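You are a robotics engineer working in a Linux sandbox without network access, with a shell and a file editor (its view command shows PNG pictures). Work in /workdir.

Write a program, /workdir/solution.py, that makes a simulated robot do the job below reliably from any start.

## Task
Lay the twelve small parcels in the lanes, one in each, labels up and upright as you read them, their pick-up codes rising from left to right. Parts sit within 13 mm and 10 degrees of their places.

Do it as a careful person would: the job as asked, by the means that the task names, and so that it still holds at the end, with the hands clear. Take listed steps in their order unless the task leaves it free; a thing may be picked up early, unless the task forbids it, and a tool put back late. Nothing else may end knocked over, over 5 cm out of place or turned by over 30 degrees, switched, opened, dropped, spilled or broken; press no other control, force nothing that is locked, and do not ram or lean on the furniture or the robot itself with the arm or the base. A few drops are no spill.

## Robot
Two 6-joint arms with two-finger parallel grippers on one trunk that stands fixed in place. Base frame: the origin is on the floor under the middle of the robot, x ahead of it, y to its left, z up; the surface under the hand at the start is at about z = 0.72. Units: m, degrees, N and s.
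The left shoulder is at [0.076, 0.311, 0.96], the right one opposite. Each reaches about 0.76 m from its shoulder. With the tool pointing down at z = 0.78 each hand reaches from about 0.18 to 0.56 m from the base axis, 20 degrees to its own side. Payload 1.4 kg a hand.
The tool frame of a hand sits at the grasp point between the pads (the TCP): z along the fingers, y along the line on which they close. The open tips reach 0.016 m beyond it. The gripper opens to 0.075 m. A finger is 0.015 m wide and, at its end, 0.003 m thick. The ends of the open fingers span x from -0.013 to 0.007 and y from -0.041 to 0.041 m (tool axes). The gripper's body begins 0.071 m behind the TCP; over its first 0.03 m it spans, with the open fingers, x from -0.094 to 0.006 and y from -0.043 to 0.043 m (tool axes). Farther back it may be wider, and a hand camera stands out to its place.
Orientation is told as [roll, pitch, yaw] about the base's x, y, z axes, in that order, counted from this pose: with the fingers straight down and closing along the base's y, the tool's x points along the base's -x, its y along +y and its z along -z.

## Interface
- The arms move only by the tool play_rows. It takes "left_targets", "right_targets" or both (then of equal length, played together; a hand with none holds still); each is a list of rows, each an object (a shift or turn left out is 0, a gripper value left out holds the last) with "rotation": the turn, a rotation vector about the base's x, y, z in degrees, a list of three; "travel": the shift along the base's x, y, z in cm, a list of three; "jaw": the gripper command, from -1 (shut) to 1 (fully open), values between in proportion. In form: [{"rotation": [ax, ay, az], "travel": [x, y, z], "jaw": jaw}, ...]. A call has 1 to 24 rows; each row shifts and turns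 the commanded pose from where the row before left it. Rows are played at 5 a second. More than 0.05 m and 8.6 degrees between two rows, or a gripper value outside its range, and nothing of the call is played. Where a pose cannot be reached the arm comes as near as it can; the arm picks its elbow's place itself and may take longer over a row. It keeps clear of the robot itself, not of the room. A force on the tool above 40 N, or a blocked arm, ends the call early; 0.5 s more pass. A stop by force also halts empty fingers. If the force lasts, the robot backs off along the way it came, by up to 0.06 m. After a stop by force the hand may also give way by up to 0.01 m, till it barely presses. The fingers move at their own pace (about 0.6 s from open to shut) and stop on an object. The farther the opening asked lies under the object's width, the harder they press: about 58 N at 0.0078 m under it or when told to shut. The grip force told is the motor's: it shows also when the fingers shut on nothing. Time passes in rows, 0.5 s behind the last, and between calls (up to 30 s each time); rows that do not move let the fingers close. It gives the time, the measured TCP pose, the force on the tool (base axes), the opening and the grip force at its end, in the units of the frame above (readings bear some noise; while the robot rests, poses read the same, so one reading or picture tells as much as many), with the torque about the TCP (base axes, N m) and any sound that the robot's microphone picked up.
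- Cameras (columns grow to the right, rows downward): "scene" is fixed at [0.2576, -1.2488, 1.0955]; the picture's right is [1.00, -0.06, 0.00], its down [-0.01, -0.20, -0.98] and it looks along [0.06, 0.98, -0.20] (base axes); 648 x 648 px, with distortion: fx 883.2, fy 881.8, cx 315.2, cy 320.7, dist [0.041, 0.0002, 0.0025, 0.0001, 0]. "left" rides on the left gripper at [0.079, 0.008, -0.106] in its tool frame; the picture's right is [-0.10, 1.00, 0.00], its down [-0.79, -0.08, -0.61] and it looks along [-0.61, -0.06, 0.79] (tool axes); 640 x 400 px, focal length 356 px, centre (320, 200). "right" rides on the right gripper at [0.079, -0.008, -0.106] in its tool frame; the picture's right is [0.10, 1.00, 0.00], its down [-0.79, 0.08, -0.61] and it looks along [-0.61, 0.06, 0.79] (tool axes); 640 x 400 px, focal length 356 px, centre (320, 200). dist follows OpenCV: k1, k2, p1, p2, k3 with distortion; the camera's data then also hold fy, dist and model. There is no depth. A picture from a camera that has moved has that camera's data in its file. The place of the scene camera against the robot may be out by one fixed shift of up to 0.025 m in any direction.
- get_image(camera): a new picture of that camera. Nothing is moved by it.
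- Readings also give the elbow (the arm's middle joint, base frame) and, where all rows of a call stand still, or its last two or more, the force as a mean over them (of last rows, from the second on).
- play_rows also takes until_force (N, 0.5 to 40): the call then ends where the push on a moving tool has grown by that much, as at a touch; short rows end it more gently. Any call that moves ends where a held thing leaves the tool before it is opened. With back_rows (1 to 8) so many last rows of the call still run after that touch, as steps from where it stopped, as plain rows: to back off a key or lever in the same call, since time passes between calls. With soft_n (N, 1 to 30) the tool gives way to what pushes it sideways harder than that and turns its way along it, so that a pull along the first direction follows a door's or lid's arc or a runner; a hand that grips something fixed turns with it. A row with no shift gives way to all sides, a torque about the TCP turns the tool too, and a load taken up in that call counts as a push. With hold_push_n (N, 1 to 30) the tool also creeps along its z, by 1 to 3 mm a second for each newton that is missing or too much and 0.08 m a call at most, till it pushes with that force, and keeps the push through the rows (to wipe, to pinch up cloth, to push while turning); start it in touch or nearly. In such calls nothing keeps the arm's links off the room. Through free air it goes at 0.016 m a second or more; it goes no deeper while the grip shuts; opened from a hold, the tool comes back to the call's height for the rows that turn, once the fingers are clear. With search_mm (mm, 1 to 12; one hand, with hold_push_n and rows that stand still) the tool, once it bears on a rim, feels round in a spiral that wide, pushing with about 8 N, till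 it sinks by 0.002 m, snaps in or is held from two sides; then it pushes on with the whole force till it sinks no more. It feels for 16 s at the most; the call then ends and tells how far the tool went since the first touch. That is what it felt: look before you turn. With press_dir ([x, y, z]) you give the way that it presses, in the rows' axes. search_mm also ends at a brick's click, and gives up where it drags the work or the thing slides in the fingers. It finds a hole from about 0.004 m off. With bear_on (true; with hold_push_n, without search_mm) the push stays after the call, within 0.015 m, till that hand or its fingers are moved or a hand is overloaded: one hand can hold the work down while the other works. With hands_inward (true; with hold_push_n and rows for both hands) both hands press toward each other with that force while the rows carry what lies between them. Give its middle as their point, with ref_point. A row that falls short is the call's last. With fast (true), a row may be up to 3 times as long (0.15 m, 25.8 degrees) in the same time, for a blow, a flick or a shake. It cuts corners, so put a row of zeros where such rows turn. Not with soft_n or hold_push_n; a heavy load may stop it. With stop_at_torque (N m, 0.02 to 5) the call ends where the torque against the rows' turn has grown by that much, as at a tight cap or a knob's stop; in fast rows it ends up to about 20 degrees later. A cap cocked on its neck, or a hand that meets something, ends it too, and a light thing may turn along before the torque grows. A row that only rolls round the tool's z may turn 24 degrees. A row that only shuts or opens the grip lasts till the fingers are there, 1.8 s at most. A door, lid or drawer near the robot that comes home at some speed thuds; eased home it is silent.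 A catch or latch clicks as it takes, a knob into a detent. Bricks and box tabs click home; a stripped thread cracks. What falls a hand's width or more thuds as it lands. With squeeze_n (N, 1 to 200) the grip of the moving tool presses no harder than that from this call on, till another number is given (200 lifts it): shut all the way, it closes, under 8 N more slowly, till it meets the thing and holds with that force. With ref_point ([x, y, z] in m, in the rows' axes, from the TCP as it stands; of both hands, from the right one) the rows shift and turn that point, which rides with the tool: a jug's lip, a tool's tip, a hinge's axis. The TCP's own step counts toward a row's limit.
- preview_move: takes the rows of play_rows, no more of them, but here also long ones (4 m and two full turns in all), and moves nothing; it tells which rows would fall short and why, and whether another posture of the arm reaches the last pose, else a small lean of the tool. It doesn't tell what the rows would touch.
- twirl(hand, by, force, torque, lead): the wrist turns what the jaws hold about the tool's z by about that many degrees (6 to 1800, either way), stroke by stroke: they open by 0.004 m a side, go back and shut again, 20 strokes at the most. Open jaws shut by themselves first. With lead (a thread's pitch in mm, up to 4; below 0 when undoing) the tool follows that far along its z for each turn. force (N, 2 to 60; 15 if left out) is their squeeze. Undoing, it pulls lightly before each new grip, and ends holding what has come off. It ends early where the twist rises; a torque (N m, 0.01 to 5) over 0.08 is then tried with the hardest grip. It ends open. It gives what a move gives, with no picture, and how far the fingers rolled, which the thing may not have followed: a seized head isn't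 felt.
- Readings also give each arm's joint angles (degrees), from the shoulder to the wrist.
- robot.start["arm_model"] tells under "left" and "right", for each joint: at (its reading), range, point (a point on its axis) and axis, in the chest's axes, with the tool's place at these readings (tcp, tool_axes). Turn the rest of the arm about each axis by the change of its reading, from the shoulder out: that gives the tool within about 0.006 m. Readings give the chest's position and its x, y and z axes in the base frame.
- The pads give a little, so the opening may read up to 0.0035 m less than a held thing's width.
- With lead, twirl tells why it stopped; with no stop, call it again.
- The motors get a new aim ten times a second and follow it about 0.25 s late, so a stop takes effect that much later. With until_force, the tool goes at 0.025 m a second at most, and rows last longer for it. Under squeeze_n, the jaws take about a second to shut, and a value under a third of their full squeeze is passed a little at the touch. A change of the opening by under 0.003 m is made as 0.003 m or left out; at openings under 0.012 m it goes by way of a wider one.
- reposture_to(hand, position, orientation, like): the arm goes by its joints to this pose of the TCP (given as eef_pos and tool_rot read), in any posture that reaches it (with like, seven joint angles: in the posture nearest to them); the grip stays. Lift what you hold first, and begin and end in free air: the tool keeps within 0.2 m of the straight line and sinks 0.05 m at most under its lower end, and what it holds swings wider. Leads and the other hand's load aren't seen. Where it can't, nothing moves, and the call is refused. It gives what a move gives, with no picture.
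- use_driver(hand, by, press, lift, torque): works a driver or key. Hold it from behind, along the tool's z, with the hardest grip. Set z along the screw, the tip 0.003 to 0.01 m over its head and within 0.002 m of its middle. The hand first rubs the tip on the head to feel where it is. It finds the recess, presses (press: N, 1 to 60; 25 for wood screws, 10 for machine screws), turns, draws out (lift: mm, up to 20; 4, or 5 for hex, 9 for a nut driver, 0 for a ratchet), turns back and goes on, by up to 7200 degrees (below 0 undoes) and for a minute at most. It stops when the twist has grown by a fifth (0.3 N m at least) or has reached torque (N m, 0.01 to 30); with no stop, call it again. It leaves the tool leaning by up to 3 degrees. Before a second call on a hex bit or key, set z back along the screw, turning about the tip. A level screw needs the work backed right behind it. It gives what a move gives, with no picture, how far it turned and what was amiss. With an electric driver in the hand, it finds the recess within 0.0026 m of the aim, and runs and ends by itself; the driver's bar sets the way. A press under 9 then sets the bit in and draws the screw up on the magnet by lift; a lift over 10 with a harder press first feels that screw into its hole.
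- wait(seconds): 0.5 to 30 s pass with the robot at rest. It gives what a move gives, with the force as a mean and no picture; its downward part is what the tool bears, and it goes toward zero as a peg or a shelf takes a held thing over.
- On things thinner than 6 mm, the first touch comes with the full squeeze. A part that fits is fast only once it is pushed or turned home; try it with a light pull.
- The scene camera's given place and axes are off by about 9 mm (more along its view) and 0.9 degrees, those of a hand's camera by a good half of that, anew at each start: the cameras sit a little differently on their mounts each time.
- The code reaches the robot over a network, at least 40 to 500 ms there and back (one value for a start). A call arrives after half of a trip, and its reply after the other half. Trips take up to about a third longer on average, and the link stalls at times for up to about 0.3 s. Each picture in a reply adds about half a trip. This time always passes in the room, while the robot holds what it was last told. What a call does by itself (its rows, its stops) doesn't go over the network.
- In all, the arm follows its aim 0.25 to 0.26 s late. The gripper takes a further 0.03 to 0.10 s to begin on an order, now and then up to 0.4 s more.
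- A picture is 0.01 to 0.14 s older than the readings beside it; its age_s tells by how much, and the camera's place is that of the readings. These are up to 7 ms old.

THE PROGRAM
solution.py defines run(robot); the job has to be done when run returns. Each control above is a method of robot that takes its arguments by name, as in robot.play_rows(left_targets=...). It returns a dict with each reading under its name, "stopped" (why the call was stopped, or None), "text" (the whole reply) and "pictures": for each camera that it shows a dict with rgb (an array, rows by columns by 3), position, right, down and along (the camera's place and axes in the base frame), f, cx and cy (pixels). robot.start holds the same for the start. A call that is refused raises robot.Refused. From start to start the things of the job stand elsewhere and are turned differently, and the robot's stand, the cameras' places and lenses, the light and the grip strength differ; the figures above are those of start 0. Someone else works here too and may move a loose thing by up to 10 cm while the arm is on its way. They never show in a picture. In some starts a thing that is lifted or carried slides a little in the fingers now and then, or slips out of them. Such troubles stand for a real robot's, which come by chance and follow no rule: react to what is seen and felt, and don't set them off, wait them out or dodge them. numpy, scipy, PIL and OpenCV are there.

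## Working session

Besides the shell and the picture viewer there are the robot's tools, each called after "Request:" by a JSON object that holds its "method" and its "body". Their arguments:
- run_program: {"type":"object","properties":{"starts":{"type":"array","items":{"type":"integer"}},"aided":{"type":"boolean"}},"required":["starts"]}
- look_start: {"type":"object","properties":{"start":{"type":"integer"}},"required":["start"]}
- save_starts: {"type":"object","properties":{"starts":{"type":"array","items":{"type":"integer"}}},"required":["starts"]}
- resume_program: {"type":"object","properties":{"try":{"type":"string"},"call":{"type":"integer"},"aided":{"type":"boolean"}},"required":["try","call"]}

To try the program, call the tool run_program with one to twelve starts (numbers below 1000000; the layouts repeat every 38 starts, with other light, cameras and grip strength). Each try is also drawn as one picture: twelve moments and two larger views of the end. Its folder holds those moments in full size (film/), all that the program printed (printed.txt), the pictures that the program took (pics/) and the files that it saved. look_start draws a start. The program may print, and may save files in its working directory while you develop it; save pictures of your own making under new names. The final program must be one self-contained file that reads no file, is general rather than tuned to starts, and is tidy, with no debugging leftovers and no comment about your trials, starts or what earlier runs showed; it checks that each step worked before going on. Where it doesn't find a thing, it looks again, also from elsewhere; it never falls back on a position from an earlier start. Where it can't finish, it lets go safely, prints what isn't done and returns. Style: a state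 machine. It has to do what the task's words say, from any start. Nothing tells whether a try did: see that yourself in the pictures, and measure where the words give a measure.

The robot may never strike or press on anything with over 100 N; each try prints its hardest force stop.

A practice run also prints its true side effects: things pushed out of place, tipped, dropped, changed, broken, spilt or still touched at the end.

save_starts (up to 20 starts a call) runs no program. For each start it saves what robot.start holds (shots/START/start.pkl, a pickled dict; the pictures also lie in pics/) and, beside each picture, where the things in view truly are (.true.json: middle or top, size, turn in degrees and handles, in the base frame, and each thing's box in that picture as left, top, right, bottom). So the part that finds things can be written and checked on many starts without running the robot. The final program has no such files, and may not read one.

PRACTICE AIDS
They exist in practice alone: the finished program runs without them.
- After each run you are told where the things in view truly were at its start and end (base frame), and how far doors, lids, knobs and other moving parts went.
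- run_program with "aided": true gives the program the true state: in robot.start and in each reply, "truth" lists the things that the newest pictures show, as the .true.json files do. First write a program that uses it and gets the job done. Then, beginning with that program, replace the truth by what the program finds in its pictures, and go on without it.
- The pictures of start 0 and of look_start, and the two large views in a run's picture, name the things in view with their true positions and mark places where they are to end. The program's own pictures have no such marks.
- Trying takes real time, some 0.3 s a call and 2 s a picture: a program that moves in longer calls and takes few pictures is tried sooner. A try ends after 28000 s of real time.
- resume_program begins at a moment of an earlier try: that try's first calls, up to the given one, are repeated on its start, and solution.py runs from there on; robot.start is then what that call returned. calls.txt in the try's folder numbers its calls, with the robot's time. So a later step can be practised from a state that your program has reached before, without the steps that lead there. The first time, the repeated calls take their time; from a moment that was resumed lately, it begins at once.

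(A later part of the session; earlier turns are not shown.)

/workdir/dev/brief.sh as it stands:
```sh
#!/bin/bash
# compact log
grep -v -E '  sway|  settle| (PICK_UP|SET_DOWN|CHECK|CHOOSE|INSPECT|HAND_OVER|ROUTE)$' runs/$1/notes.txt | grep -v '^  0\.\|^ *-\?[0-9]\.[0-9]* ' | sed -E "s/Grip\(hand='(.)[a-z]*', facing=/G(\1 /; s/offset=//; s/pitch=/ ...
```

```bash
cd /workdir; bash dev/brief.sh 013_start18 | cut -c1-150; for k in 35 5 8 10 11 12 13 14 16 17 18 23; do n=runs/013_start$k/notes.txt; echo "$k: moves $(grep -c ' move ' $n) labelFalse $(grep -c 'label False' $n) label $(grep -c ' label ' $n) heldFalse $(grep -c 'held False' $n) held $(grep -c ' held ' $n) jam $(grep -c ' jam ' $n) surveys $(grep -c ' SURVEY' $n) recover $(grep -c ' RECOVER' $n)"; done
```

```text
 0 0 0.0 ORIENT
 3 4 2.0 SURVEY
 47 78 42.3 calibration True [ 0.629 0.106 0.927 0.01 0.003 0.001 0.21 -1.475 1.606 1.847 -0.163 1.313 -2.712 1.501 -1.379 -0.885 -0.002 -0.003 0.003 
 47 121 42.3 parcels 12 
 7012 n=4 [-192.8 -172.5 16.7] yaw 1.4 tilt 0 [124. 56. 33.4]
 7021c n=4 [ 0.7 -179.7 29.6] yaw -0.2 tilt 0 [116. 52. 35.3]
 7035 n=3 [-194.3 90.1 13.2] yaw -14.2 tilt 0 [124. 56. 26.4]
 7053 n=5 [-199.5 -427. 20.4] yaw -64.6 tilt 0 [124. 56. 40.9]
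 7120 n=3 [-168.4 442.2 17.6] yaw 27.0 tilt 0 [124. 56. 35.3]
 7146 n=4 [ -0.6 325.1 27.1] yaw -0.0 tilt 0 [124. 56. 30.1]
 7280 n=4 [-189. 306. 18.] yaw -0.5 tilt 0 [124. 56. 36.1]
 7304 n=3 [-1.3 35.6 26. ] yaw -0.2 tilt 0 [124. 56. 28.1]
 7340c n=6 [-190. -287.2 16.4] yaw 162.4 tilt 0 [116. 52. 32.9]
 7415 n=4 [-212.3 2.4 19.5] yaw 7.0 tilt 0 [124. 56. 39.]
 ?c n=0 [-176.6 186.5 14.8] yaw -11.3 tilt 180 [111.4 50.7 29.6]
 ?c n=0 [-191.2 -76.8 21.7] yaw -178.7 tilt 180 [116.3 47.7 43.4]
 47 125 42.3 move None [-0.177 0.186 0.015] -11 G(l 0, 0.025, 0) False
 49 144 68.5 box 1.0 [ 0.6 -0.6 -0. 0. -0. 0.2]
 52 148 73.9 shut [-0.1 -0.1 -2.4 0.2 0.1 0.1] 0.0517 21.0
 56 166 86.2 read [((0.9187752604484558), 7102, ([ 0.8, -3.7, 1.4, -0.1, 0.7, -0.1]))]
 56 166 86.2 grasp [ 3.7 1.5 -0.1 0.2 -0. 1.6]
 59 173 92.9 taken [-0.2 -0.2 -0.3 0.2 0. -0.2] 0.0514 0.0517
 63 184 102.4 onward inf [0. 0.108 0.012] 0.0
35: moves 22 labelFalse 0 label 41 heldFalse 1 held 23 jam 0 surveys 4 recover 1
5: moves 20 labelFalse 2 label 38 heldFalse 1 held 19 jam 0 surveys 3 recover 0
8: moves 90 labelFalse 0 label 174 heldFalse 1 held 95 jam 0 surveys 5 recover 4
10: moves 20 labelFalse 3 label 39 heldFalse 1 held 19 jam 0 surveys 3 recover 0
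11: moves 43 labelFalse 0 label 84 heldFalse 0 held 43 jam 0 surveys 4 recover 0
12: moves 24 labelFalse 2 label 46 heldFalse 1 held 23 jam 0 surveys 4 recover 0
13: moves 27 labelFalse 2 label 48 heldFalse 2 held 31 jam 0 surveys 7 recover 4
14: moves 21 labelFalse 0 label 40 heldFalse 0 held 21 jam 0 surveys 2 recover 0
16: moves 90 labelFalse 4 label 180 heldFalse 0 held 90 jam 0 surveys 3 recover 2
17: moves 27 labelFalse 3 label 52 heldFalse 1 held 26 jam 0 surveys 5 recover 1
18: moves 1 labelFalse 0 label 0 heldFalse 0 held 0 jam 0 surveys 1 recover 0
23: moves 18 labelFalse 0 label 33 heldFalse 0 held 17 jam 0 surveys 4 recover 5
```

View /workdir/runs/013_start18/film.png

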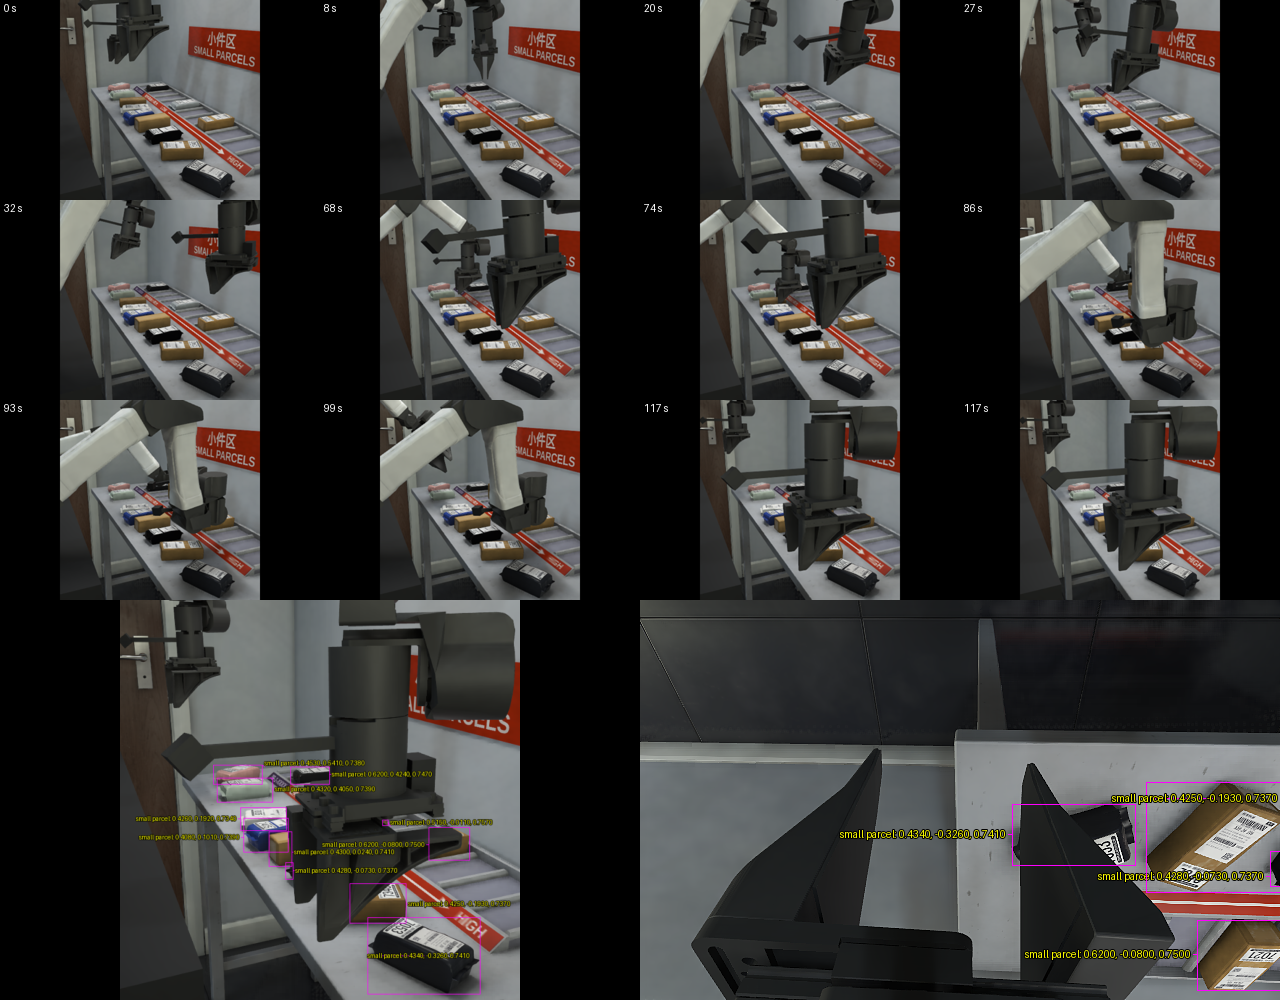

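```bash
cd /workdir; for k in 8 11 16; do echo == $k; bash dev/brief.sh 013_start$k | grep -E ' move |STOP' | cut -c1-130 | sed -n '18,30p'; done; bash dev/brief.sh 013_start16 | grep -n -B8 -A30 'passed its limit' | grep -v '^[0-9]*- [7?]' | head -70 | cut -c1-150
```

```text
== 8
 336 889 673.7 move 7146 [0. 0.325 0.027] 0 G(l 0, 0.0, -26) (([-0.145, 0.144, 0. ]), -90)
 354 925 705.5 move 7021 [ 0.001 -0.179 0.03 ] 0 G(r 0, 0.0, -34) (([-0.165, 0.024, 0. ]), 0)
 375 967 743.4 move 7021 [-0.166 0.026 0.018] 0 G(l 0, 0.0, -26) (([0. , 0.324, 0.012]), 0)
 393 1010 778.6 move 7280 [-0.194 0.277 0.018] 4 G(l 0, 0.0, 0) (([-0.165, 0.024, 0. ]), 0)
 410 1045 808.6 move 7280 [-0.167 0.024 0.018] -1 G(r 0, 0.0, -34) (([ 0. , -0.18 , 0.012]), 0)
 426 1084 840.0 move 7146 [-0.144 0.144 0.015] -90 G(l 0, 0.0, 0) (([-0.145, 0.144, 0. ]), 75)
 444 1125 878.0 move 7146 [-0.146 0.143 0.015] 74 G(l 0, 0.0, 0) (([-0.145, 0.144, 0. ]), 75)
 458 1152 901.8 move 7146 [-0.144 0.143 0.015] 74 G(l 0, 0.0, 0) (([-0.145, 0.144, 0. ]), 75)
 474 1184 927.9 move 7146 [-0.145 0.143 0.015] 75 G(l 0, 0.0, 0) (([-0.145, 0.144, 0. ]), 75)
 488 1212 951.2 move 7146 [-0.145 0.144 0.015] 75 G(l 0, 0.0, 0) (([-0.145, 0.144, 0. ]), 75)
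 502 1241 974.8 move 7146 [-0.146 0.145 0.015] 75 G(l 0, 0.0, 0) (([-0.145, 0.144, 0. ]), 75)
 520 1276 1003.4 move 7146 [-0.145 0.143 0.015] 75 G(l 0, 0.0, 0) (([-0.145, 0.144, 0. ]), 75)
 534 1301 1027.0 move 7146 [-0.146 0.144 0.015] 75 G(l 0, 0.0, 0) (([-0.145, 0.144, 0. ]), 75)
== 11
 343 882 669.0 move 7146 [-0. 0.324 0.027] 0 G(l 0, 0.0, -26) (([-0.165, 0.144, 0. ]), 0)
 357 909 694.0 move 7146 [-0.165 0.142 0.015] -1 G(r 0, -0.025, -34) (([ 0. , -0.036, 0.012]), 0)
 376 947 727.3 move 7021 [ 0.001 -0.179 0.029] 0 G(r 0, 0.0, -26) (([-0.165, 0.072, 0. ]), 0)
 394 981 758.0 move 7021 [-0.165 0.074 0.018] 0 G(l 0, 0.0, -26) (([0. , 0.324, 0.012]), 0)
 411 1019 791.3 move 7280 [-0.193 0.296 0.018] 28 G(l 0, 0.0, 0) (([-0.165, 0.12 , 0. ]), 60)
 425 1047 816.7 move 7280 [-0.166 0.119 0.018] 60 G(r 0, 0.0, -26) (([ 0. , -0.18 , 0.012]), 0)
 484 1165 899.9 move 7021 [0.002 0.326 0.03 ] 0 G(l 0, 0.0, -26) (([-0.145, 0.288, 0. ]), 75)
 498 1203 942.6 move 7012 [-0.001 0.394 0.028] 0 G(l 0, 0.0, -26) (([0. , 0.324, 0.012]), 0)
 512 1229 966.3 move (2, 1, 4, 6) [ 0.005 -0.034 0.025] 1 G(r 0, -0.025, -34) (([-0.165, 0.144, 0. ]), 0)
 531 1263 1001.1 move (2, 1, 4, 6) [-0.164 0.145 0.014] -1 G(l 0, 0.0, -26) (([0. , 0.396, 0.012]), 0)
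 545 1294 1030.3 move 7120 [0. 0.037 0.03 ] 0 G(l 0, 0.0, -34) (([-0.165, 0. , 0. ]), 0)
 563 1326 1059.2 move 7102 [0. 0.109 0.027] 0 G(l 0, 0.0, -34) (([0. , 0.036, 0.012]), 0)
 578 1353 1083.6 move 7053 [-0.002 0.179 0.032] 1 G(l 0, 0.0, -26) (([0. , 0.108, 0.012]), 0)
== 16
 378 934 668.7 move 7340 [ 0.011 -0.325 0.035] 2 G(r 0, 0.0, -34) (([ 0. , -0.324, 0.012]), 0)
 394 963 695.6 STOP stopped in row 1 (right hand): the force on the tool passed its limit at 40 N (the readings are from after the
 440 1050 748.2 move 7053 [-0.156 -0.444 0.02 ] -77 G(r 180, 0.0, 0) (([-0.145, -0.24 , 0. ]), -90)
 455 1089 790.8 move 7053 [-0.146 -0.241 0.02 ] -90 G(l 0, 0.0, -18) (([0. , 0.18 , 0.012]), 0)
 470 1124 822.4 move 7304 [-0.001 0.034 0.026] 4 G(l 0, 0.0, -10) (([-0.165, -0.12 , 0. ]), 0)
 484 1151 847.0 move 7120 [-0.195 0.426 0.018] 42 G(l 0, 0.0, -10) (([0. , 0.036, 0.012]), 0)
 497 1180 873.1 move 7304 [-0.165 -0.122 0.014] 0 G(r 0, 0.0, -18) (([ 0. , -0.252, 0.012]), 0)
 511 1210 900.0 move 7415 [-0.189 0.007 0.019] -158 G(l 180, 0.0, 0) (([-0.165, -0.048, 0. ]), 60)
 526 1245 931.6 move 7415 [-0.164 -0.049 0.019] 60 G(r 0, 0.0, -18) (([ 0. , -0.396, 0.012]), 0)
 542 1279 962.4 move 7035 [-0.188 0.099 0.014] 175 G(l 180, 0.0, 0) (([-0.165, 0.12 , 0. ]), 60)
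 557 1313 992.5 move 7035 [-0.164 0.12 0.014] 61 G(l 0, 0.0, -18) (([0. , 0.252, 0.012]), 0)
 571 1343 1020.4 move 7340 [ 0.011 -0.323 0.034] 0 G(r 0, -0.025, -10) (([ 0. , -0.324, 0.012]), 0)
 586 1376 1048.5 move 7340 [ 0.004 -0.323 0.035] 1 G(r 0, -0.025, -10) (([ 0. , -0.324, 0.012]), 0)
88- 227 614 433.5 held [ 0.4 0.2 0.1 0.1 -0.3 -0.2] 0.0517
89- 233 626 443.6 down [ 3.4 0.3 4.8 0. -0.7 -0. ] [-2.5, 0.0, 12.5]
90- 236 630 446.8 label [ 3.6 0.9 2.3 0.7 -7.7 0.9]
91- 236 632 446.8 move 7340 [ 0.006 -0.322 0.035] 1 G(r 0, 0.0, -18) (([ 0. , -0.324, 0.012]), 0)
92- 238 636 451.0 label [-1.7 -0. -0.4 -0.2 -0.4 0.1]
93- 241 641 456.9 shut [ 0.1 0.3 0.6 -0.3 0.2 0.3] 0.0517 22.6
94- 244 646 460.5 held [ 0.7 0.7 0.2 0.1 -0.3 -0.4] 0.0517
95- 250 659 470.1 down [ 2. -0.2 4.6 -0.1 -0.2 -0. ] [-3.5, -0.6, 10.7]
96: ! 251 stopped in row 1 (right hand): the force on the tool passed its limit at 40 N (the readings are from after the stop); the commanded pose is 
97: 251 660 471.3 STOP stopped in row 1 (right hand): the force on the tool passed its limit at 40 N (the readings are from after the stop); the comma
98- 251 660 471.3 RECOVER
99- 253 665 477.1 SURVEY
100- 297 749 524.5 parcels 12 
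113- 297 750 524.5 move 7340 [ 0.005 -0.325 0.034] 0 G(r 0, 0.0, -34) (([ 0. , -0.324, 0.012]), 0)
114- 299 769 542.8 label [-3.4 1.5 -0.3 0.2 0.6 0.4]
115- 302 777 548.9 shut [ 1.5 0.2 -0.3 0.3 0.1 -0. ] 0.0517 22.0
116- 305 784 552.3 held [ 0.9 0.1 0.4 -0.2 -0. 0.1] 0.0517
117- 312 801 563.5 down [ 6.6 0.6 3.6 0. -1.3 -0.1] [-0.1, -0.9, 6.0]
118- 315 806 567.0 label False
119- 317 810 570.0 label [ 9.3 -1.1 2.5 0.6 -8.3 2.5]
120- 317 812 570.0 move 7340 [ 0.011 -0.324 0.035] 2 G(r 0, 0.0, -34) (([ 0. , -0.324, 0.012]), 0)
121- 319 818 575.2 label [-3.7 0.7 -1.2 -0.5 0.3 0.3]
122- 322 824 581.5 shut [-1.2 -0.1 -0.1 -0.2 0.2 -0.1] 0.0517 22.2
123- 325 829 584.9 held [ 1. 0.2 -0.2 0. 0.2 -0.2] 0.0517
124- 332 844 595.9 down [ 5.4 0.1 4. 0.1 -1.3 -0. ] [-1.6, -0.3, 8.1]
125- 335 848 599.6 label False
126- 337 852 602.8 label [ 8.4 -1.6 2.8 0.7 -8.4 2.1]
127- 337 854 602.8 move 7340 [ 0.01 -0.324 0.036] 2 G(r 0, 0.0, -34) (([ 0. , -0.324, 0.012]), 0)
--
138- 371 921 660.4 down [ 5.9 0.2 4. 0.1 -1.3 -0. ] [-0.9, -0.7, 8.2]
139- 374 925 664.1 label False
140- 378 931 668.7 label [ 8.7 -1.6 2.6 0.7 -8.6 1.9]
141- 378 934 668.7 move 7340 [ 0.011 -0.325 0.035] 2 G(r 0, 0.0, -34) (([ 0. , -0.324, 0.012]), 0)
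142- 380 938 674.0 label [-3.5 0.2 -1.5 -0.6 0.6 0.2]
143- 383 943 680.2 shut [ 1. -0.5 0.3 -0.4 0.3 0.2] 0.0517 22.0
144- 386 948 683.6 held [ 0.7 0.1 0. 0.4 0.1 -0.1] 0.0517
145- 393 962 694.6 down [ 5.7 0.3 4. 0. -1.2 -0.1] [-1.2, 0.3, 8.8]
146: ! 394 stopped in row 1 (right hand): the force on the tool passed its limit at 40 N (the readings are from after the stop); the commanded pose is
147: 394 963 695.6 STOP stopped in row 1 (right hand): the force on the tool passed its limit at 40 N (the readings are from after the stop); the comm
148- 394 963 695.6 RECOVER
149- 396 968 701.4 SURVEY
150- 440 1048 748.2 parcels 12 
163- 440 1050 748.2 move 7053 [-0.156 -0.444 0.02 ] -77 G(r 180, 0.0, 0) (([-0.145, -0.24 , 0. ]), -90)
164- 442 1065 769.9 label [ 0.3 0.2 -0.3 -0. -1.4 0. ]
165- 447 1072 778.8 shut [-0.8 0.6 -0.8 0.1 -0.3 0.3] 0.0515 22.2
166- 450 1078 783.4 held [ 0.7 0.1 -0.9 -0.1 -0.2 -0.3] 0.0515
167- 452 1083 787.9 down [ 0.3 -0.2 -0. -0.1 -0. -0.2] [0.0, -0.4, -1.7]
168- 455 1087 790.8 label [ 1.3 -0.5 -0.1 -0. -0.8 -0.3]
169- 455 1089 790.8 move 7053 [-0.146 -0.241 0.02 ] -90 G(l 0, 0.0, -18) (([0. , 0.18 , 0.012]), 0)
170- 458 1097 801.9 label [ 0.3 -2.1 -0.2 -0.7 1.7 -0.2]
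171- 461 1101 807.8 shut [ 1. -1.5 -1.8 -0.2 0.1 -0.3] 0.0517 22.0
172- 464 1111 814.0 held [ 0.5 -0. 0.1 -0.8 0.6 -0.4] 0.0517
173- 467 1116 819.4 down [-0.5 0.1 1.2 -0.1 0.2 0.1] [-0.8, 0.3, 0.0]
174- 470 1120 822.4 label [ 0.1 -1. 0.3 -0.7 0.7 -0.7]
175- 470 1124 822.4 move 7304 [-0.001 0.034 0.026] 4 G(l 0, 0.0, -10) (([-0.165, -0.12 , 0. ]), 0)
176- 472 1128 827.7 label [-0.1 1.3 0.6 0.4 0.4 0.4]
177- 475 1134 833.7 shut [-0.3 0.1 -2.2 0.2 0.3 0. ] 0.051 21.4
```

```bash
cd /workdir; grep -v '  sway' runs/013_start23/notes.txt | grep -v '^        [7?]' | sed -n '4,75p' | cut -c1-330
```

```text
  0.002  0.002 -0.002 -0.304 -0.038 -0.291]
  47  141   46.1 parcels 12 
  47  141   46.1 CHOOSE
  47  146   46.1 move None [-0.199  0.197  0.015] 16 Grip(hand='left', facing=0, offset=0.025, pitch=0) False
  47  146   46.1 INSPECT
  49  163   74.0 box 1.0 [ 0.4 -0.  -0.   0.  -0.   0.2]
  49  163   74.0 PICK_UP
  50  164   75.3   settle [ 0.1  0.2 -0.2 -0.2 -0.2  0.4] 103.4366 [-0.8, -0.3, 0.0]
  51  166   77.8   settle [-1.5  0.8 -0.6  0.1  0.1 -0. ] 105.1556 [-0.2, -0.2, 0.9]
  52  167   79.4 shut [-0.3  0.1 -0.6  0.1  0.2 -0.2] 0.0516 24.5
  53  170   81.3 HAND_OVER
  57  184   92.2 read [(np.float64(0.9175565242767334), (7, 1, 0, 2), array([ 0.4,  0.4, -0.1,  0.4,  1.3, -0.7]))]
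  57  184   92.2 grasp [5.3 0.8 3.4 0.4 1.  2.5]
  58  185   94.3   settle [-1.7  0.5  0.3  0.1  0.2  0.4] 112.9897 [0.9, 0.0, 0.9]
  59  188   97.0   settle [ 1.3  0.4 -0.4 -0.1  0.2 -0.3] 108.2408 [-0.2, -1.2, 0.6]
  60  189   99.2 taken [ 1.2  0.1 -0.4  0.1  0.4  0.2] 0.0516 0.0516
  64  201  108.7 ROUTE
  64  202  108.7 onward 1.9689 [-0.165  0.192  0.   ] 15.0
  64  202  108.7 SET_DOWN
  66  211  114.4 held [ 1.1  0.1 -0.7 -0.6 -0.3  0.7] 0.0516
  67  213  117.0   settle [ 1.9 -0.7  2.4 -0.1 -0.2  0.1] 50.082 [1.8, 1.6, 0.7]
  68  215  118.7   settle [-0.5  0.  -0.   0.1 -0.2  0.2] 52.3209 [1.0, 0.7, 1.8]
  68  215  118.7 down [-0.5 -0.1 -0.2  0.1 -0.2  0.3] [1.0, 0.7, 1.8]
  69  216  119.7 CHECK
  71  220  121.5 label [ 0.8  0.4  0.2 -0.5  1.4  0.8]
  71  220  121.5 CHOOSE
  71  222  121.5 move None [-0.202 -0.115  0.021] 177 Grip(hand='right', facing=180, offset=0.025, pitch=0) False
  71  222  121.5 INSPECT
  73  226  126.8 box 0.7949 [-0.   4.2 -0.   0.  -0.   0.3]
  73  226  126.8 PICK_UP
  74  228  128.2   settle [-0.4 -0.9 -0.7  0.1  0.1  0. ] 101.1703 [0.6, -0.5, 0.0]
  75  231  130.4   settle [-0.4  0.   0.2  0.   0.1  0.1] 102.5962 [-0.3, -1.2, 0.7]
  76  233  132.4 shut [-0.1  0.1 -1.6  0.1  0.1  0. ] 0.0498 24.6
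  77  235  134.4 HAND_OVER
  80  247  144.3 read [(np.float64(0.91993647813797), (7, 2, 0, 8), array([  43.5,   -2.1,   -1.1,    0.3,    0. , -179.5]))]
  80  247  144.3 grasp [35.5 -2.9 -0.8 -0.1  1.4 -1.5]
  81  250  147.0   settle [-1.2 -1.1 -0.6  0.   0.5  0.2] 108.2951 [-1.8, -0.3, 1.7]
  82  253  149.6   settle [-0.1 -0.8  0.6  0.2  0.1  0.2] 102.8655 [-1.2, -0.1, 1.1]
  83  259  155.2 taken [1.1 0.2 0.2 0.1 0.  0.3] 0.0564 0.0495
  85  267  162.6 STOP the right hand fell short
  85  267  162.6 RECOVER
  87  271  165.7 STOP the left hand fell short
  87  271  165.7 RECOVER
   ! 89 stopped in row 4 (right hand): the arm was blocked (hand on the other arm); the commanded pose is now the measured one ['right hand out of reach, approached as far as the arm can: row 3 (row 3: joint 5 at its end (1 is at the shoulder); short by 0.006 m and 0.0 degrees)', 'stopped in row 4 (right hand): the arm was block
  89  275  167.7 STOP stopped in row 4 (right hand): the arm was blocked (hand on the other arm); the commanded pose is now the measured one
  89  275  167.7 RECOVER
  91  278  170.3 STOP the left hand fell short
  91  278  170.3 RECOVER
   ! 93 stopped in row 6 (right hand): the arm was blocked (hand on the other arm); the commanded pose is now the measured one ['stopped in row 6 (right hand): the arm was blocked (hand on the other arm); the commanded pose is now the measured one']
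  93  282  172.8 STOP stopped in row 6 (right hand): the arm was blocked (hand on the other arm); the commanded pose is now the measured one
  93  282  172.8 RECOVER
   ! 95 None ['heard: thud']
 100  298  188.8 SURVEY
 146  380  233.0 parcels 12 
 146  380  233.0 CHOOSE
 146  382  233.0 move (7, 4, 1, 5) [-0.199 -0.033  0.019] 3 Grip(hand='right', facing=0, offset=0.0, pitch=-18) (array([ 0.   , -0.324,  0.012]), 0)
 146  382  233.0 INSPECT
 148  399  254.2 label [ 0.4 -0.2 -1.  -0.8  0.5  0.4]
 148  399  254.2 PICK_UP
 149  400  255.6   settle [-2.4 -0.8 -1.5 -0.  -0.2 -0.1] 116.0088 [-1.1, -0.9, -0.2]
 150  402  257.9   settle [ 1.4 -0.1  0.4 -0.2  0.1  0.3] 116.4169 [-0.4, 0.1, 0.2]
 151  404  259.5 shut [2.3 0.9 0.5 0.  0.1 0.4] 0.054 23.8
 152  407  261.5 SET_DOWN
 154  412  264.7 held [ 0.9  0.2 -0.1 -0.6  0.1  0.1] 0.0537
 155  417  267.2   settle [ 1.4  0.3  1.   0.1  0.2 -0. ] 67.451 [0.7, -0.4, -0.8]
 156  419  268.8   settle [-0.1 -0.3 -0.6 -0.  -0.1 -0.1] 69.6721 [-0.9, 0.8, -0.7]
 156  419  268.8 down [ 0.1 -0.3 -0.6  0.  -0.1 -0.1] [-0.9, 0.8, -0.7]
 157  421  269.8 CHECK
 159  423  271.6 label [ 1.   1.7 -0.3 -0.1 -0.  -0.5]
 159  423  271.6 CHOOSE
 159  426  271.6 move (7, 3, 4, 0) [-0.186 -0.299  0.017] -168 Grip(hand='right', facing=180, offset=0.0, pitch=0) (array([-0.145, -0.072,  0.   ]), 105)
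 159  426  271.6 INSPECT
```

```bash
cd /workdir; cat src/10_geometry.py; sed -n 1,75p src/20_calibration.py
```

```text
import collections
import contextlib
import enum
import functools
import itertools
import math
from dataclasses import dataclass

import cv2
import numpy as np
from scipy.spatial.transform import Rotation

# ----------------------------------------------------------------------------
# Geometry. Poses are 4 x 4 matrices; lengths are in metres, angles in degrees.
#
# Table frame:  origin on the table top under the middle of the rack, x away
#               from the robot, y to the left, z up.
# Hand frame:   at the grasp point; z up the fingers, y the closing line, the
#               camera on the -x side.
# Parcel frame: at its middle; z out of the labelled face, x to the head of
#               the writing.
# ----------------------------------------------------------------------------

SIDE = {"left": 1, "right": -1}
TABLE_HEIGHT = 0.72
TABLE_FRONT, TABLE_END, WALL = -0.2956, 0.549, 0.128

LANES = 12
LANE_PITCH = 0.072
LANE_FLOOR = 0.012
RACK_END = 0.438
RACK_FRONT, RACK_BACK = -0.094, 0.073
DIVIDER_TOP, DIVIDER_HALF = 0.020, 0.0036
SIGN_FOOT, SIGN_HEAD = (-0.0930, 0.0020), (-0.0730, 0.0170)  # x, z of the sloped strip
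SIGN_RED = (-0.438, 0.307)                                   # y span of its red part


def shift(x=0.0, y=0.0, z=0.0):
    pose = np.eye(4)
    pose[:3, 3] = x, y, z
    return pose


def turn(axis, degrees):
    i, j = {"x": (1, 2), "y": (2, 0), "z": (0, 1)}[axis]
    c, s = math.cos(math.radians(degrees)), math.sin(math.radians(degrees))
    pose = np.eye(4)
    pose[i, i], pose[i, j], pose[j, i], pose[j, j] = c, -s, s, c
    return pose


def nudge(six):
    """The pose of a shift and a rotation vector."""
    pose = shift(*six[:3])
    pose[:3, :3] = cv2.Rodrigues(np.radians(six[3:6]))[0]
    return pose


def inverse(pose):
    back = np.eye(4)
    back[:3, :3] = pose[:3, :3].T
    back[:3, 3] = -pose[:3, :3].T @ pose[:3, 3]
    return back


def apply(pose, points):
    """Points under one pose, or a list of points under each of many poses."""
    origin = pose[:3, 3] if pose.ndim == 2 else pose[..., None, :3, 3]
    return np.asarray(points) @ pose[..., :3, :3].swapaxes(-1, -2) + origin


def between(start, end):
    """The shift and the rotation vector from one pose to another, in their common frame."""
    twist = Rotation.from_matrix(end[:3, :3] @ start[:3, :3].T).as_rotvec(degrees=True)
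    return np.r_[end[:3, 3] - start[:3, 3], twist]


def moved(pose, six):
    """The counterpart of `between`."""
    out = nudge(six) @ pose
    out[:3, 3] = pose[:3, 3] + six[:3]
    return out


def relative(start, end):
    """The shift and the rotation vector from one pose to another, along the first one's axes."""
    return between(np.eye(4), inverse(start) @ end)


def apart(a, b):
    """The distance and the angle between two poses."""
    six = between(a, b)
    return np.linalg.norm(six[:3]), np.linalg.norm(six[3:])


def heading(pose):
    return math.degrees(math.atan2(pose[1, 0], pose[0, 0]))


def levelled(pose):
    return shift(*pose[:3, 3]) @ turn("z", heading(pose))


def lane_y(lane):
    return ((LANES - 1) / 2 - lane) * LANE_PITCH


# ----------------------------------------------------------------------------
# Arm kinematics, in the frame of the arm's own shoulder
# ----------------------------------------------------------------------------

SHOULDER = {hand: shift(0.06, 0.3 * side, 0.96) for hand, side in SIDE.items()}
JOINT_LOW = np.array([-148.0, -88.0, 22.0, -88.0, -88.0, -118.0])
JOINT_HIGH = np.array([148.0, 118.0, 175.0, 88.0, 88.0, 118.0])
SHOULDER_OUT, UPPER_ARM, FOREARM, ELBOW_CRANK, WRIST = 0.02, 0.264, 0.245, 0.06, 0.074
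WRIST_IN_HAND = np.array([0.044, 0.0, 0.1663])


def forward(q):
    return (turn("z", q[0]) @ shift(x=SHOULDER_OUT) @ turn("y", q[1]) @ shift(z=UPPER_ARM)
            @ turn("y", q[2] - 90) @ shift(FOREARM, 0, ELBOW_CRANK) @ turn("y", q[3] - 90)
            @ shift(z=-WRIST) @ turn("x", q[4]) @ turn("z", q[5]) @ shift(*-WRIST_IN_HAND))


def joints_for(poses):
    """The joint angles for one pose of the hand or many; beyond its reach the arm is stretched."""
    x, y, z = np.moveaxis(poses[..., :3, :3] @ WRIST_IN_HAND + poses[..., :3, 3], -1, 0)
    swing = np.arctan2(y, x)
    cos, sin = np.cos(swing)[..., None], np.sin(swing)[..., None]
    ahead = cos * poses[..., 0, :3] + sin * poses[..., 1, :3]
    aside = cos * poses[..., 1, :3] - sin * poses[..., 0, :3]
    pitch = np.arctan2(ahead[..., 2], poses[..., 2, 2])
    out = np.hypot(x, y) - SHOULDER_OUT + WRIST * np.sin(pitch)
    up = z + WRIST * np.cos(pitch)
    forearm = math.hypot(FOREARM, ELBOW_CRANK)
    bend = np.arccos(np.clip((out ** 2 + up ** 2 - UPPER_ARM ** 2 - forearm ** 2)
                             / (2 * UPPER_ARM * forearm), -1, 1))
    lift = np.arctan2(out, up) - np.arctan2(forearm * np.sin(bend), UPPER_ARM + forearm * np.cos(bend))
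    elbow = bend + math.atan2(ELBOW_CRANK, FOREARM)
    return np.degrees(np.stack([swing, lift, elbow, pitch + math.pi - lift - elbow,
                                np.arcsin(np.clip(-aside[..., 2], -1, 1)),
                                np.arctan2(aside[..., 0], aside[..., 1])], axis=-1))


def joint_room(q):
    return np.minimum(q - JOINT_LOW, JOINT_HIGH - q).min(axis=-1)
# ----------------------------------------------------------------------------
# Pictures from the hand cameras
# ----------------------------------------------------------------------------

def camera_mount(side):
    along = np.array([0.609, -0.0598 * side, -0.7909])
    right = np.array([0.0975 * side, 0.9952, 0.0])
    mount = shift(-0.0798, 0.0078 * side, 0.1066)
    mount[:3, :3] = Rotation.from_matrix(np.c_[right, np.cross(along, right), along]).as_matrix()
    return mount


CAMERA_MOUNT = {hand: camera_mount(side) for hand, side in SIDE.items()}

# Corners of the left finger, y counted from its pad.
FINGER = np.array([[-0.007, 0.0, -0.016], [0.007, 0.0, -0.016], [-0.007, 0.003, -0.016],
                   [-0.007, 0.0, 0.070], [0.060, 0.0, 0.060], [0.094, 0.0, 0.070],
                   [-0.007, 0.028, 0.055], [0.060, 0.028, 0.060]])
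FINGERTIP = np.array([-0.005, 0.0017, -0.016])
GRIPPER_ROW = 318  # below this row a picture shows the gripper's body


class View:
    """A picture and the true pose of the camera that took it."""

    def __init__(self, hand, picture, gap):
        self.hand, self.gap, self.rgb = hand, gap, picture["rgb"]
        self.lens = np.array([[picture["f"], 0, picture["cx"] - 0.5],
                              [0, picture["f"], picture["cy"] - 0.5], [0, 0, 1]])
        told = shift(*picture["position"])
        told[:3, :3] = Rotation.from_matrix(
            np.c_[picture["right"], picture["down"], picture["along"]]).as_matrix()
        self.joints = joints_for(inverse(SHOULDER[hand]) @ told @ inverse(CAMERA_MOUNT[hand]))
        self.slack = np.zeros(6)
        self.pose = self.colour = self.grey = None

    def place(self, calibration):
        self.pose = calibration.camera_pose(self)

    def hide_gripper(self, mount, margin, fingers=(1, -1)):
        """Prepares the colour and grey pictures, with NaN where the gripper is seen."""
        hidden = np.zeros(self.rgb.shape[:2], np.uint8)
        hidden[GRIPPER_ROW:] = 1
        for side in fingers:
            corners = (FINGER + [0, self.gap / 2, 0]) * [1, side, 1]
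            outline = cv2.convexHull(self.pixels(corners, mount).astype(np.int32))
            cv2.fillConvexPoly(hidden, outline, 1)
            cv2.polylines(hidden, [outline], True, 1, 2 * margin)
        self.colour = self.rgb.astype(np.float32)
        self.colour[hidden > 0] = np.nan
        self.grey = self.colour.mean(axis=2)

    @property
    def eye(self):
        return self.pose[:3, 3]

    def pixels(self, points, pose=None):
        """Where points are seen; with `pose`, points of the frame in which the camera has it."""
        local = apply(inverse(self.pose if pose is None else pose), points) @ self.lens.T
        return np.where(local[..., 2:] > 0.02, local[..., :2] / np.maximum(local[..., 2:], 0.02), -9)

    def rays(self, pixels):
        return np.c_[pixels, np.ones(len(pixels))] @ np.linalg.inv(self.lens).T @ self.pose[:3, :3].T

    def sample(self, image, points):
        """The values of one of this view's images at a two-dimensional array of points."""
        return cv2.remap(image, self.pixels(points).astype(np.float32), None, cv2.INTER_LINEAR,
                         borderValue=(np.nan,) * 3)

    def red(self):
        """1 where the red of the rack's strip is seen, 0 elsewhere, NaN on the gripper."""
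        colour = cv2.GaussianBlur(self.colour, (3, 3), 0)
        share = (colour[..., 0] - colour[..., 1]) / (colour.sum(axis=2) + 20)
        return np.where(np.isnan(share), np.nan, share > 0.26).astype(np.float32)
```

```bash
cd /workdir; cat dev/lib.py dev/show.py; grep -v '  sway' runs/013_start23/notes.txt | grep '^        [7?]' | head -24; python dev/show.py 013_start23 73 80 57 49
```

```text
import glob,pickle,sys,time
for _f in sorted(glob.glob('/workdir/src/[1-9]*.py')): exec(compile(open(_f).read(),_f,'exec'))
np.set_printoptions(precision=2,suppress=True,linewidth=220)
def load_views(run):
    L=pickle.load(open(f'/workdir/runs/{run}/log.pkl','rb'))
    V=[View(e['h'],e['pic'],e['read'][e['h']+'_finger_gap']) for e in L]
    for v,e in zip(V,L): v.tag=e['tag']
    return V
def sheet(ims,cols,name='a',scale=1):
    ims=[np.clip(np.nan_to_num(i),0,255).astype(np.uint8) for i in ims]
    ims=[cv2.cvtColor(i,cv2.COLOR_GRAY2BGR) if i.ndim==2 else i[...,::-1] for i in ims]
    ims+=[np.zeros_like(ims[0])]*(-len(ims)%cols)
    m=np.vstack([np.hstack(ims[i:i+cols]) for i in range(0,len(ims),cols)])
    cv2.imwrite(f'/workdir/tmp/{name}.png',cv2.resize(m,None,fx=scale,fy=scale,interpolation=cv2.INTER_AREA if scale<1 else cv2.INTER_CUBIC))
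def load_cal(run):
    V=[v for v in load_views(run) if v.tag!='first']+start_views(run)
    vals,guess,sl=pickle.load(open(f'/workdir/runs/{run}/cal.pkl','rb'))
    C=Calibration(*guess[:2]);C.adopt(vals)
    for v,s in zip(V,sl):
        v.slack=s;v.place(C);v.hide_gripper(C.mount(v.hand),10)
    return C,V

def start_views(run):
    S=pickle.load(open(f'/workdir/shots/{run.split("start")[1]}/start.pkl','rb'))
    return [View(h,S['pictures'][h],S[h+'_finger_gap']) for h in SIDE]
import json
RACKS={24:(.47,0),7:(.57,.05),9:(.62,0),26:(.57,.15),28:(.47,-.05),35:(.47,.05)}
def truth(k):
    d=json.load(open(f'/workdir/shots/{k}/pics/000_scene.true.json'));X,Y=RACKS[k%38];out=[]
    for t in d['things']:
        c=t['centre'];out.append(dict(x=c[0]-X,y=c[1]-Y,top=t['foot_top_z'][1]-.72,yaw=wrap(t['yaw']+90),size=t['size'],down=t['tilt']>90))
    return out
def grid(w,h,step):
    a,b=np.meshgrid((np.arange(w)-(w-1)/2)*step,(np.arange(h)-(h-1)/2)*step)
    return np.dstack([-b,-a,0*a])
def run_views(run):
    out={}
    with open(f'/workdir/runs/{run}/views.pkl','rb') as f:
        while True:
            try: n,h,p,g=pickle.load(f)
            except EOFError: break
            out[n]=(h,p,g)
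    return out
def run_states(run):
    out=[]
    with open(f'/workdir/runs/{run}/states.pkl','rb') as f:
        while True:
            try: out.append(pickle.load(f))
            except EOFError: return out
def run_state(run,n,full=False):
    S=[s for s in run_states(run) if s['call']<=n][-1];C=Calibration(*S['guess'][:2]);C.adopt(S['values'])
    return (C,[Parcel(*p) for p in S['parcels']])+((S,) if full else ())
def note(*a): pass
MM=np.array([1e3,1e3,1e3,1,1,1])
def get_view(VV,n,C,margin=6):
    h,p,g=VV[n];p=dict(p);p['rgb']=cv2.imdecode(p['rgb'],1);v=View(h,p,g);v.place(C);v.hide_gripper(C.mount(h),margin);return v
def overlay(v,P):
    im=v.rgb.copy();im[np.isnan(v.grey)]//=2
    for p in P:
        c=v.pixels(apply(p.pose,CORNERS*p.size)).astype(int)
        for i,j in itertools.combinations(range(8),2):
            if bin(i^j).count('1')==1 and (c[[i,j]]!=-9).all(): cv2.line(im,tuple(c[i].tolist()),tuple(c[j].tolist()),(0,255,0),1)
        if p.face_up:
            c=v.pixels(apply(p.pose@p.label,np.array([[1,1,0],[1,-1,0],[-1,-1,0],[-1,1,0]])*[.0145,.021,0])).astype(np.int32)
            cv2.polylines(im,[c],True,(255,0,255),1)
    return im
def wrap(d): return (d+180.)%360.-180.
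exec(open('/workdir/dev/lib.py').read())
run=sys.argv[1];VV=run_views(run);ims=[]
for n in map(int,sys.argv[2:]):
    n=min(k for k in VV if k>=n);C,P=run_state(run,n-1);v=get_view(VV,n,C,6);im=overlay(v,P);cv2.putText(im,'%d gap %.1f'%(n,v.gap*1e3),(5,390),0,.7,(255,255,0),2);ims.append(im)
    h=v.pose@inverse(C.mount(v.hand));print(n,v.hand,h[:3,3]*1e3,v.joints)
sheet(ims,2)
        7012 n=4 [-193.1 -208.    16.3] yaw -4.4 tilt 0 [124.   56.   32.5]
        7021c n=3 [   0.7 -178.8   29.2] yaw 0.2 tilt 0 [116.   52.   34.4]
        7035 n=5 [-183.1   95.4   13.9] yaw -171.4 tilt 0 [124.   56.   27.8]
        7053 n=3 [-162.1 -429.6   20.1] yaw 120.3 tilt 0 [124.   56.   40.2]
        7120 n=4 [-203.8  473.5   17.9] yaw 59.3 tilt 0 [124.   56.   35.8]
        7146 n=4 [ -0.  324.1  26.8] yaw -0.2 tilt 0 [124.   56.   29.5]
        7280 n=4 [-201.2  330.4   18.3] yaw 31.3 tilt 0 [124.   56.   36.6]
        7304 n=2 [-3.3 35.6 25.8] yaw -0.5 tilt 0 [124.   56.   27.6]
        7340c n=4 [-185.7 -299.4   16.5] yaw -168.5 tilt 0 [116.   52.   33.1]
        7415 n=2 [-198.1  -32.8   19.3] yaw 2.9 tilt 0 [124.   56.   38.6]
        ?c n=0 [-199.   197.3   14.6] yaw 16.2 tilt 180 [113.6  50.9  29.3]
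        ?c n=0 [-201.5 -115.2   21.2] yaw 176.9 tilt 180 [117.9  49.3  42.5]
        7012 n=5 [-193.4 -207.8   16.2] yaw -4.4 tilt 0 [124.   56.   32.5]
        7021c n=4 [   1.4 -179.5   29.2] yaw 0.1 tilt 0 [116.   52.   34.3]
        7035 n=7 [-183.4   95.4   13.8] yaw -171.5 tilt 0 [124.   56.   27.7]
        7053 n=5 [-162.4 -429.9   20.1] yaw 120.5 tilt 0 [124.   56.   40.2]
        7102c n=4 [-164.   192.1   14.7] yaw 15.5 tilt 0 [113.6  52.6  29.4]
        7120 n=4 [-203.4  473.8   17.9] yaw 59.3 tilt 0 [124.   56.   35.8]
        7146 n=3 [  0.  325.1  26.8] yaw 0.3 tilt 0 [124.   56.   29.6]
        7280 n=4 [-201.4  330.2   18.3] yaw 31.3 tilt 0 [124.   56.   36.6]
        7304 n=3 [-3.2 33.3 25.7] yaw -2.5 tilt 0 [124.   56.   27.4]
        7340c n=5 [-186.  -299.2   16.5] yaw -168.5 tilt 0 [116.  52.  33.]
        7415 n=5 [-198.7  -32.8   19.3] yaw 2.9 tilt 0 [124.   56.   38.6]
        ?c n=0 [51.7 96.5 42.8] yaw 137.2 tilt 180 [115.8  49.   45.6]
73 right [-175.03 -116.17   76.54] [ 18.93  35.24 101.15  39.99   1.32 -22.54]
80 left [-89.95 180.5  211.32] [  0.69  41.24 124.15 -81.89 -73.31  87.44]
57 right [ -88.9  -122.84  171.1 ] [ -7.24  50.26 119.16 -80.99  80.03 -87.11]
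49 left [-172.98  204.22   74.53] [-20.02  34.37 102.68  37.13  -1.46  34.76]
```

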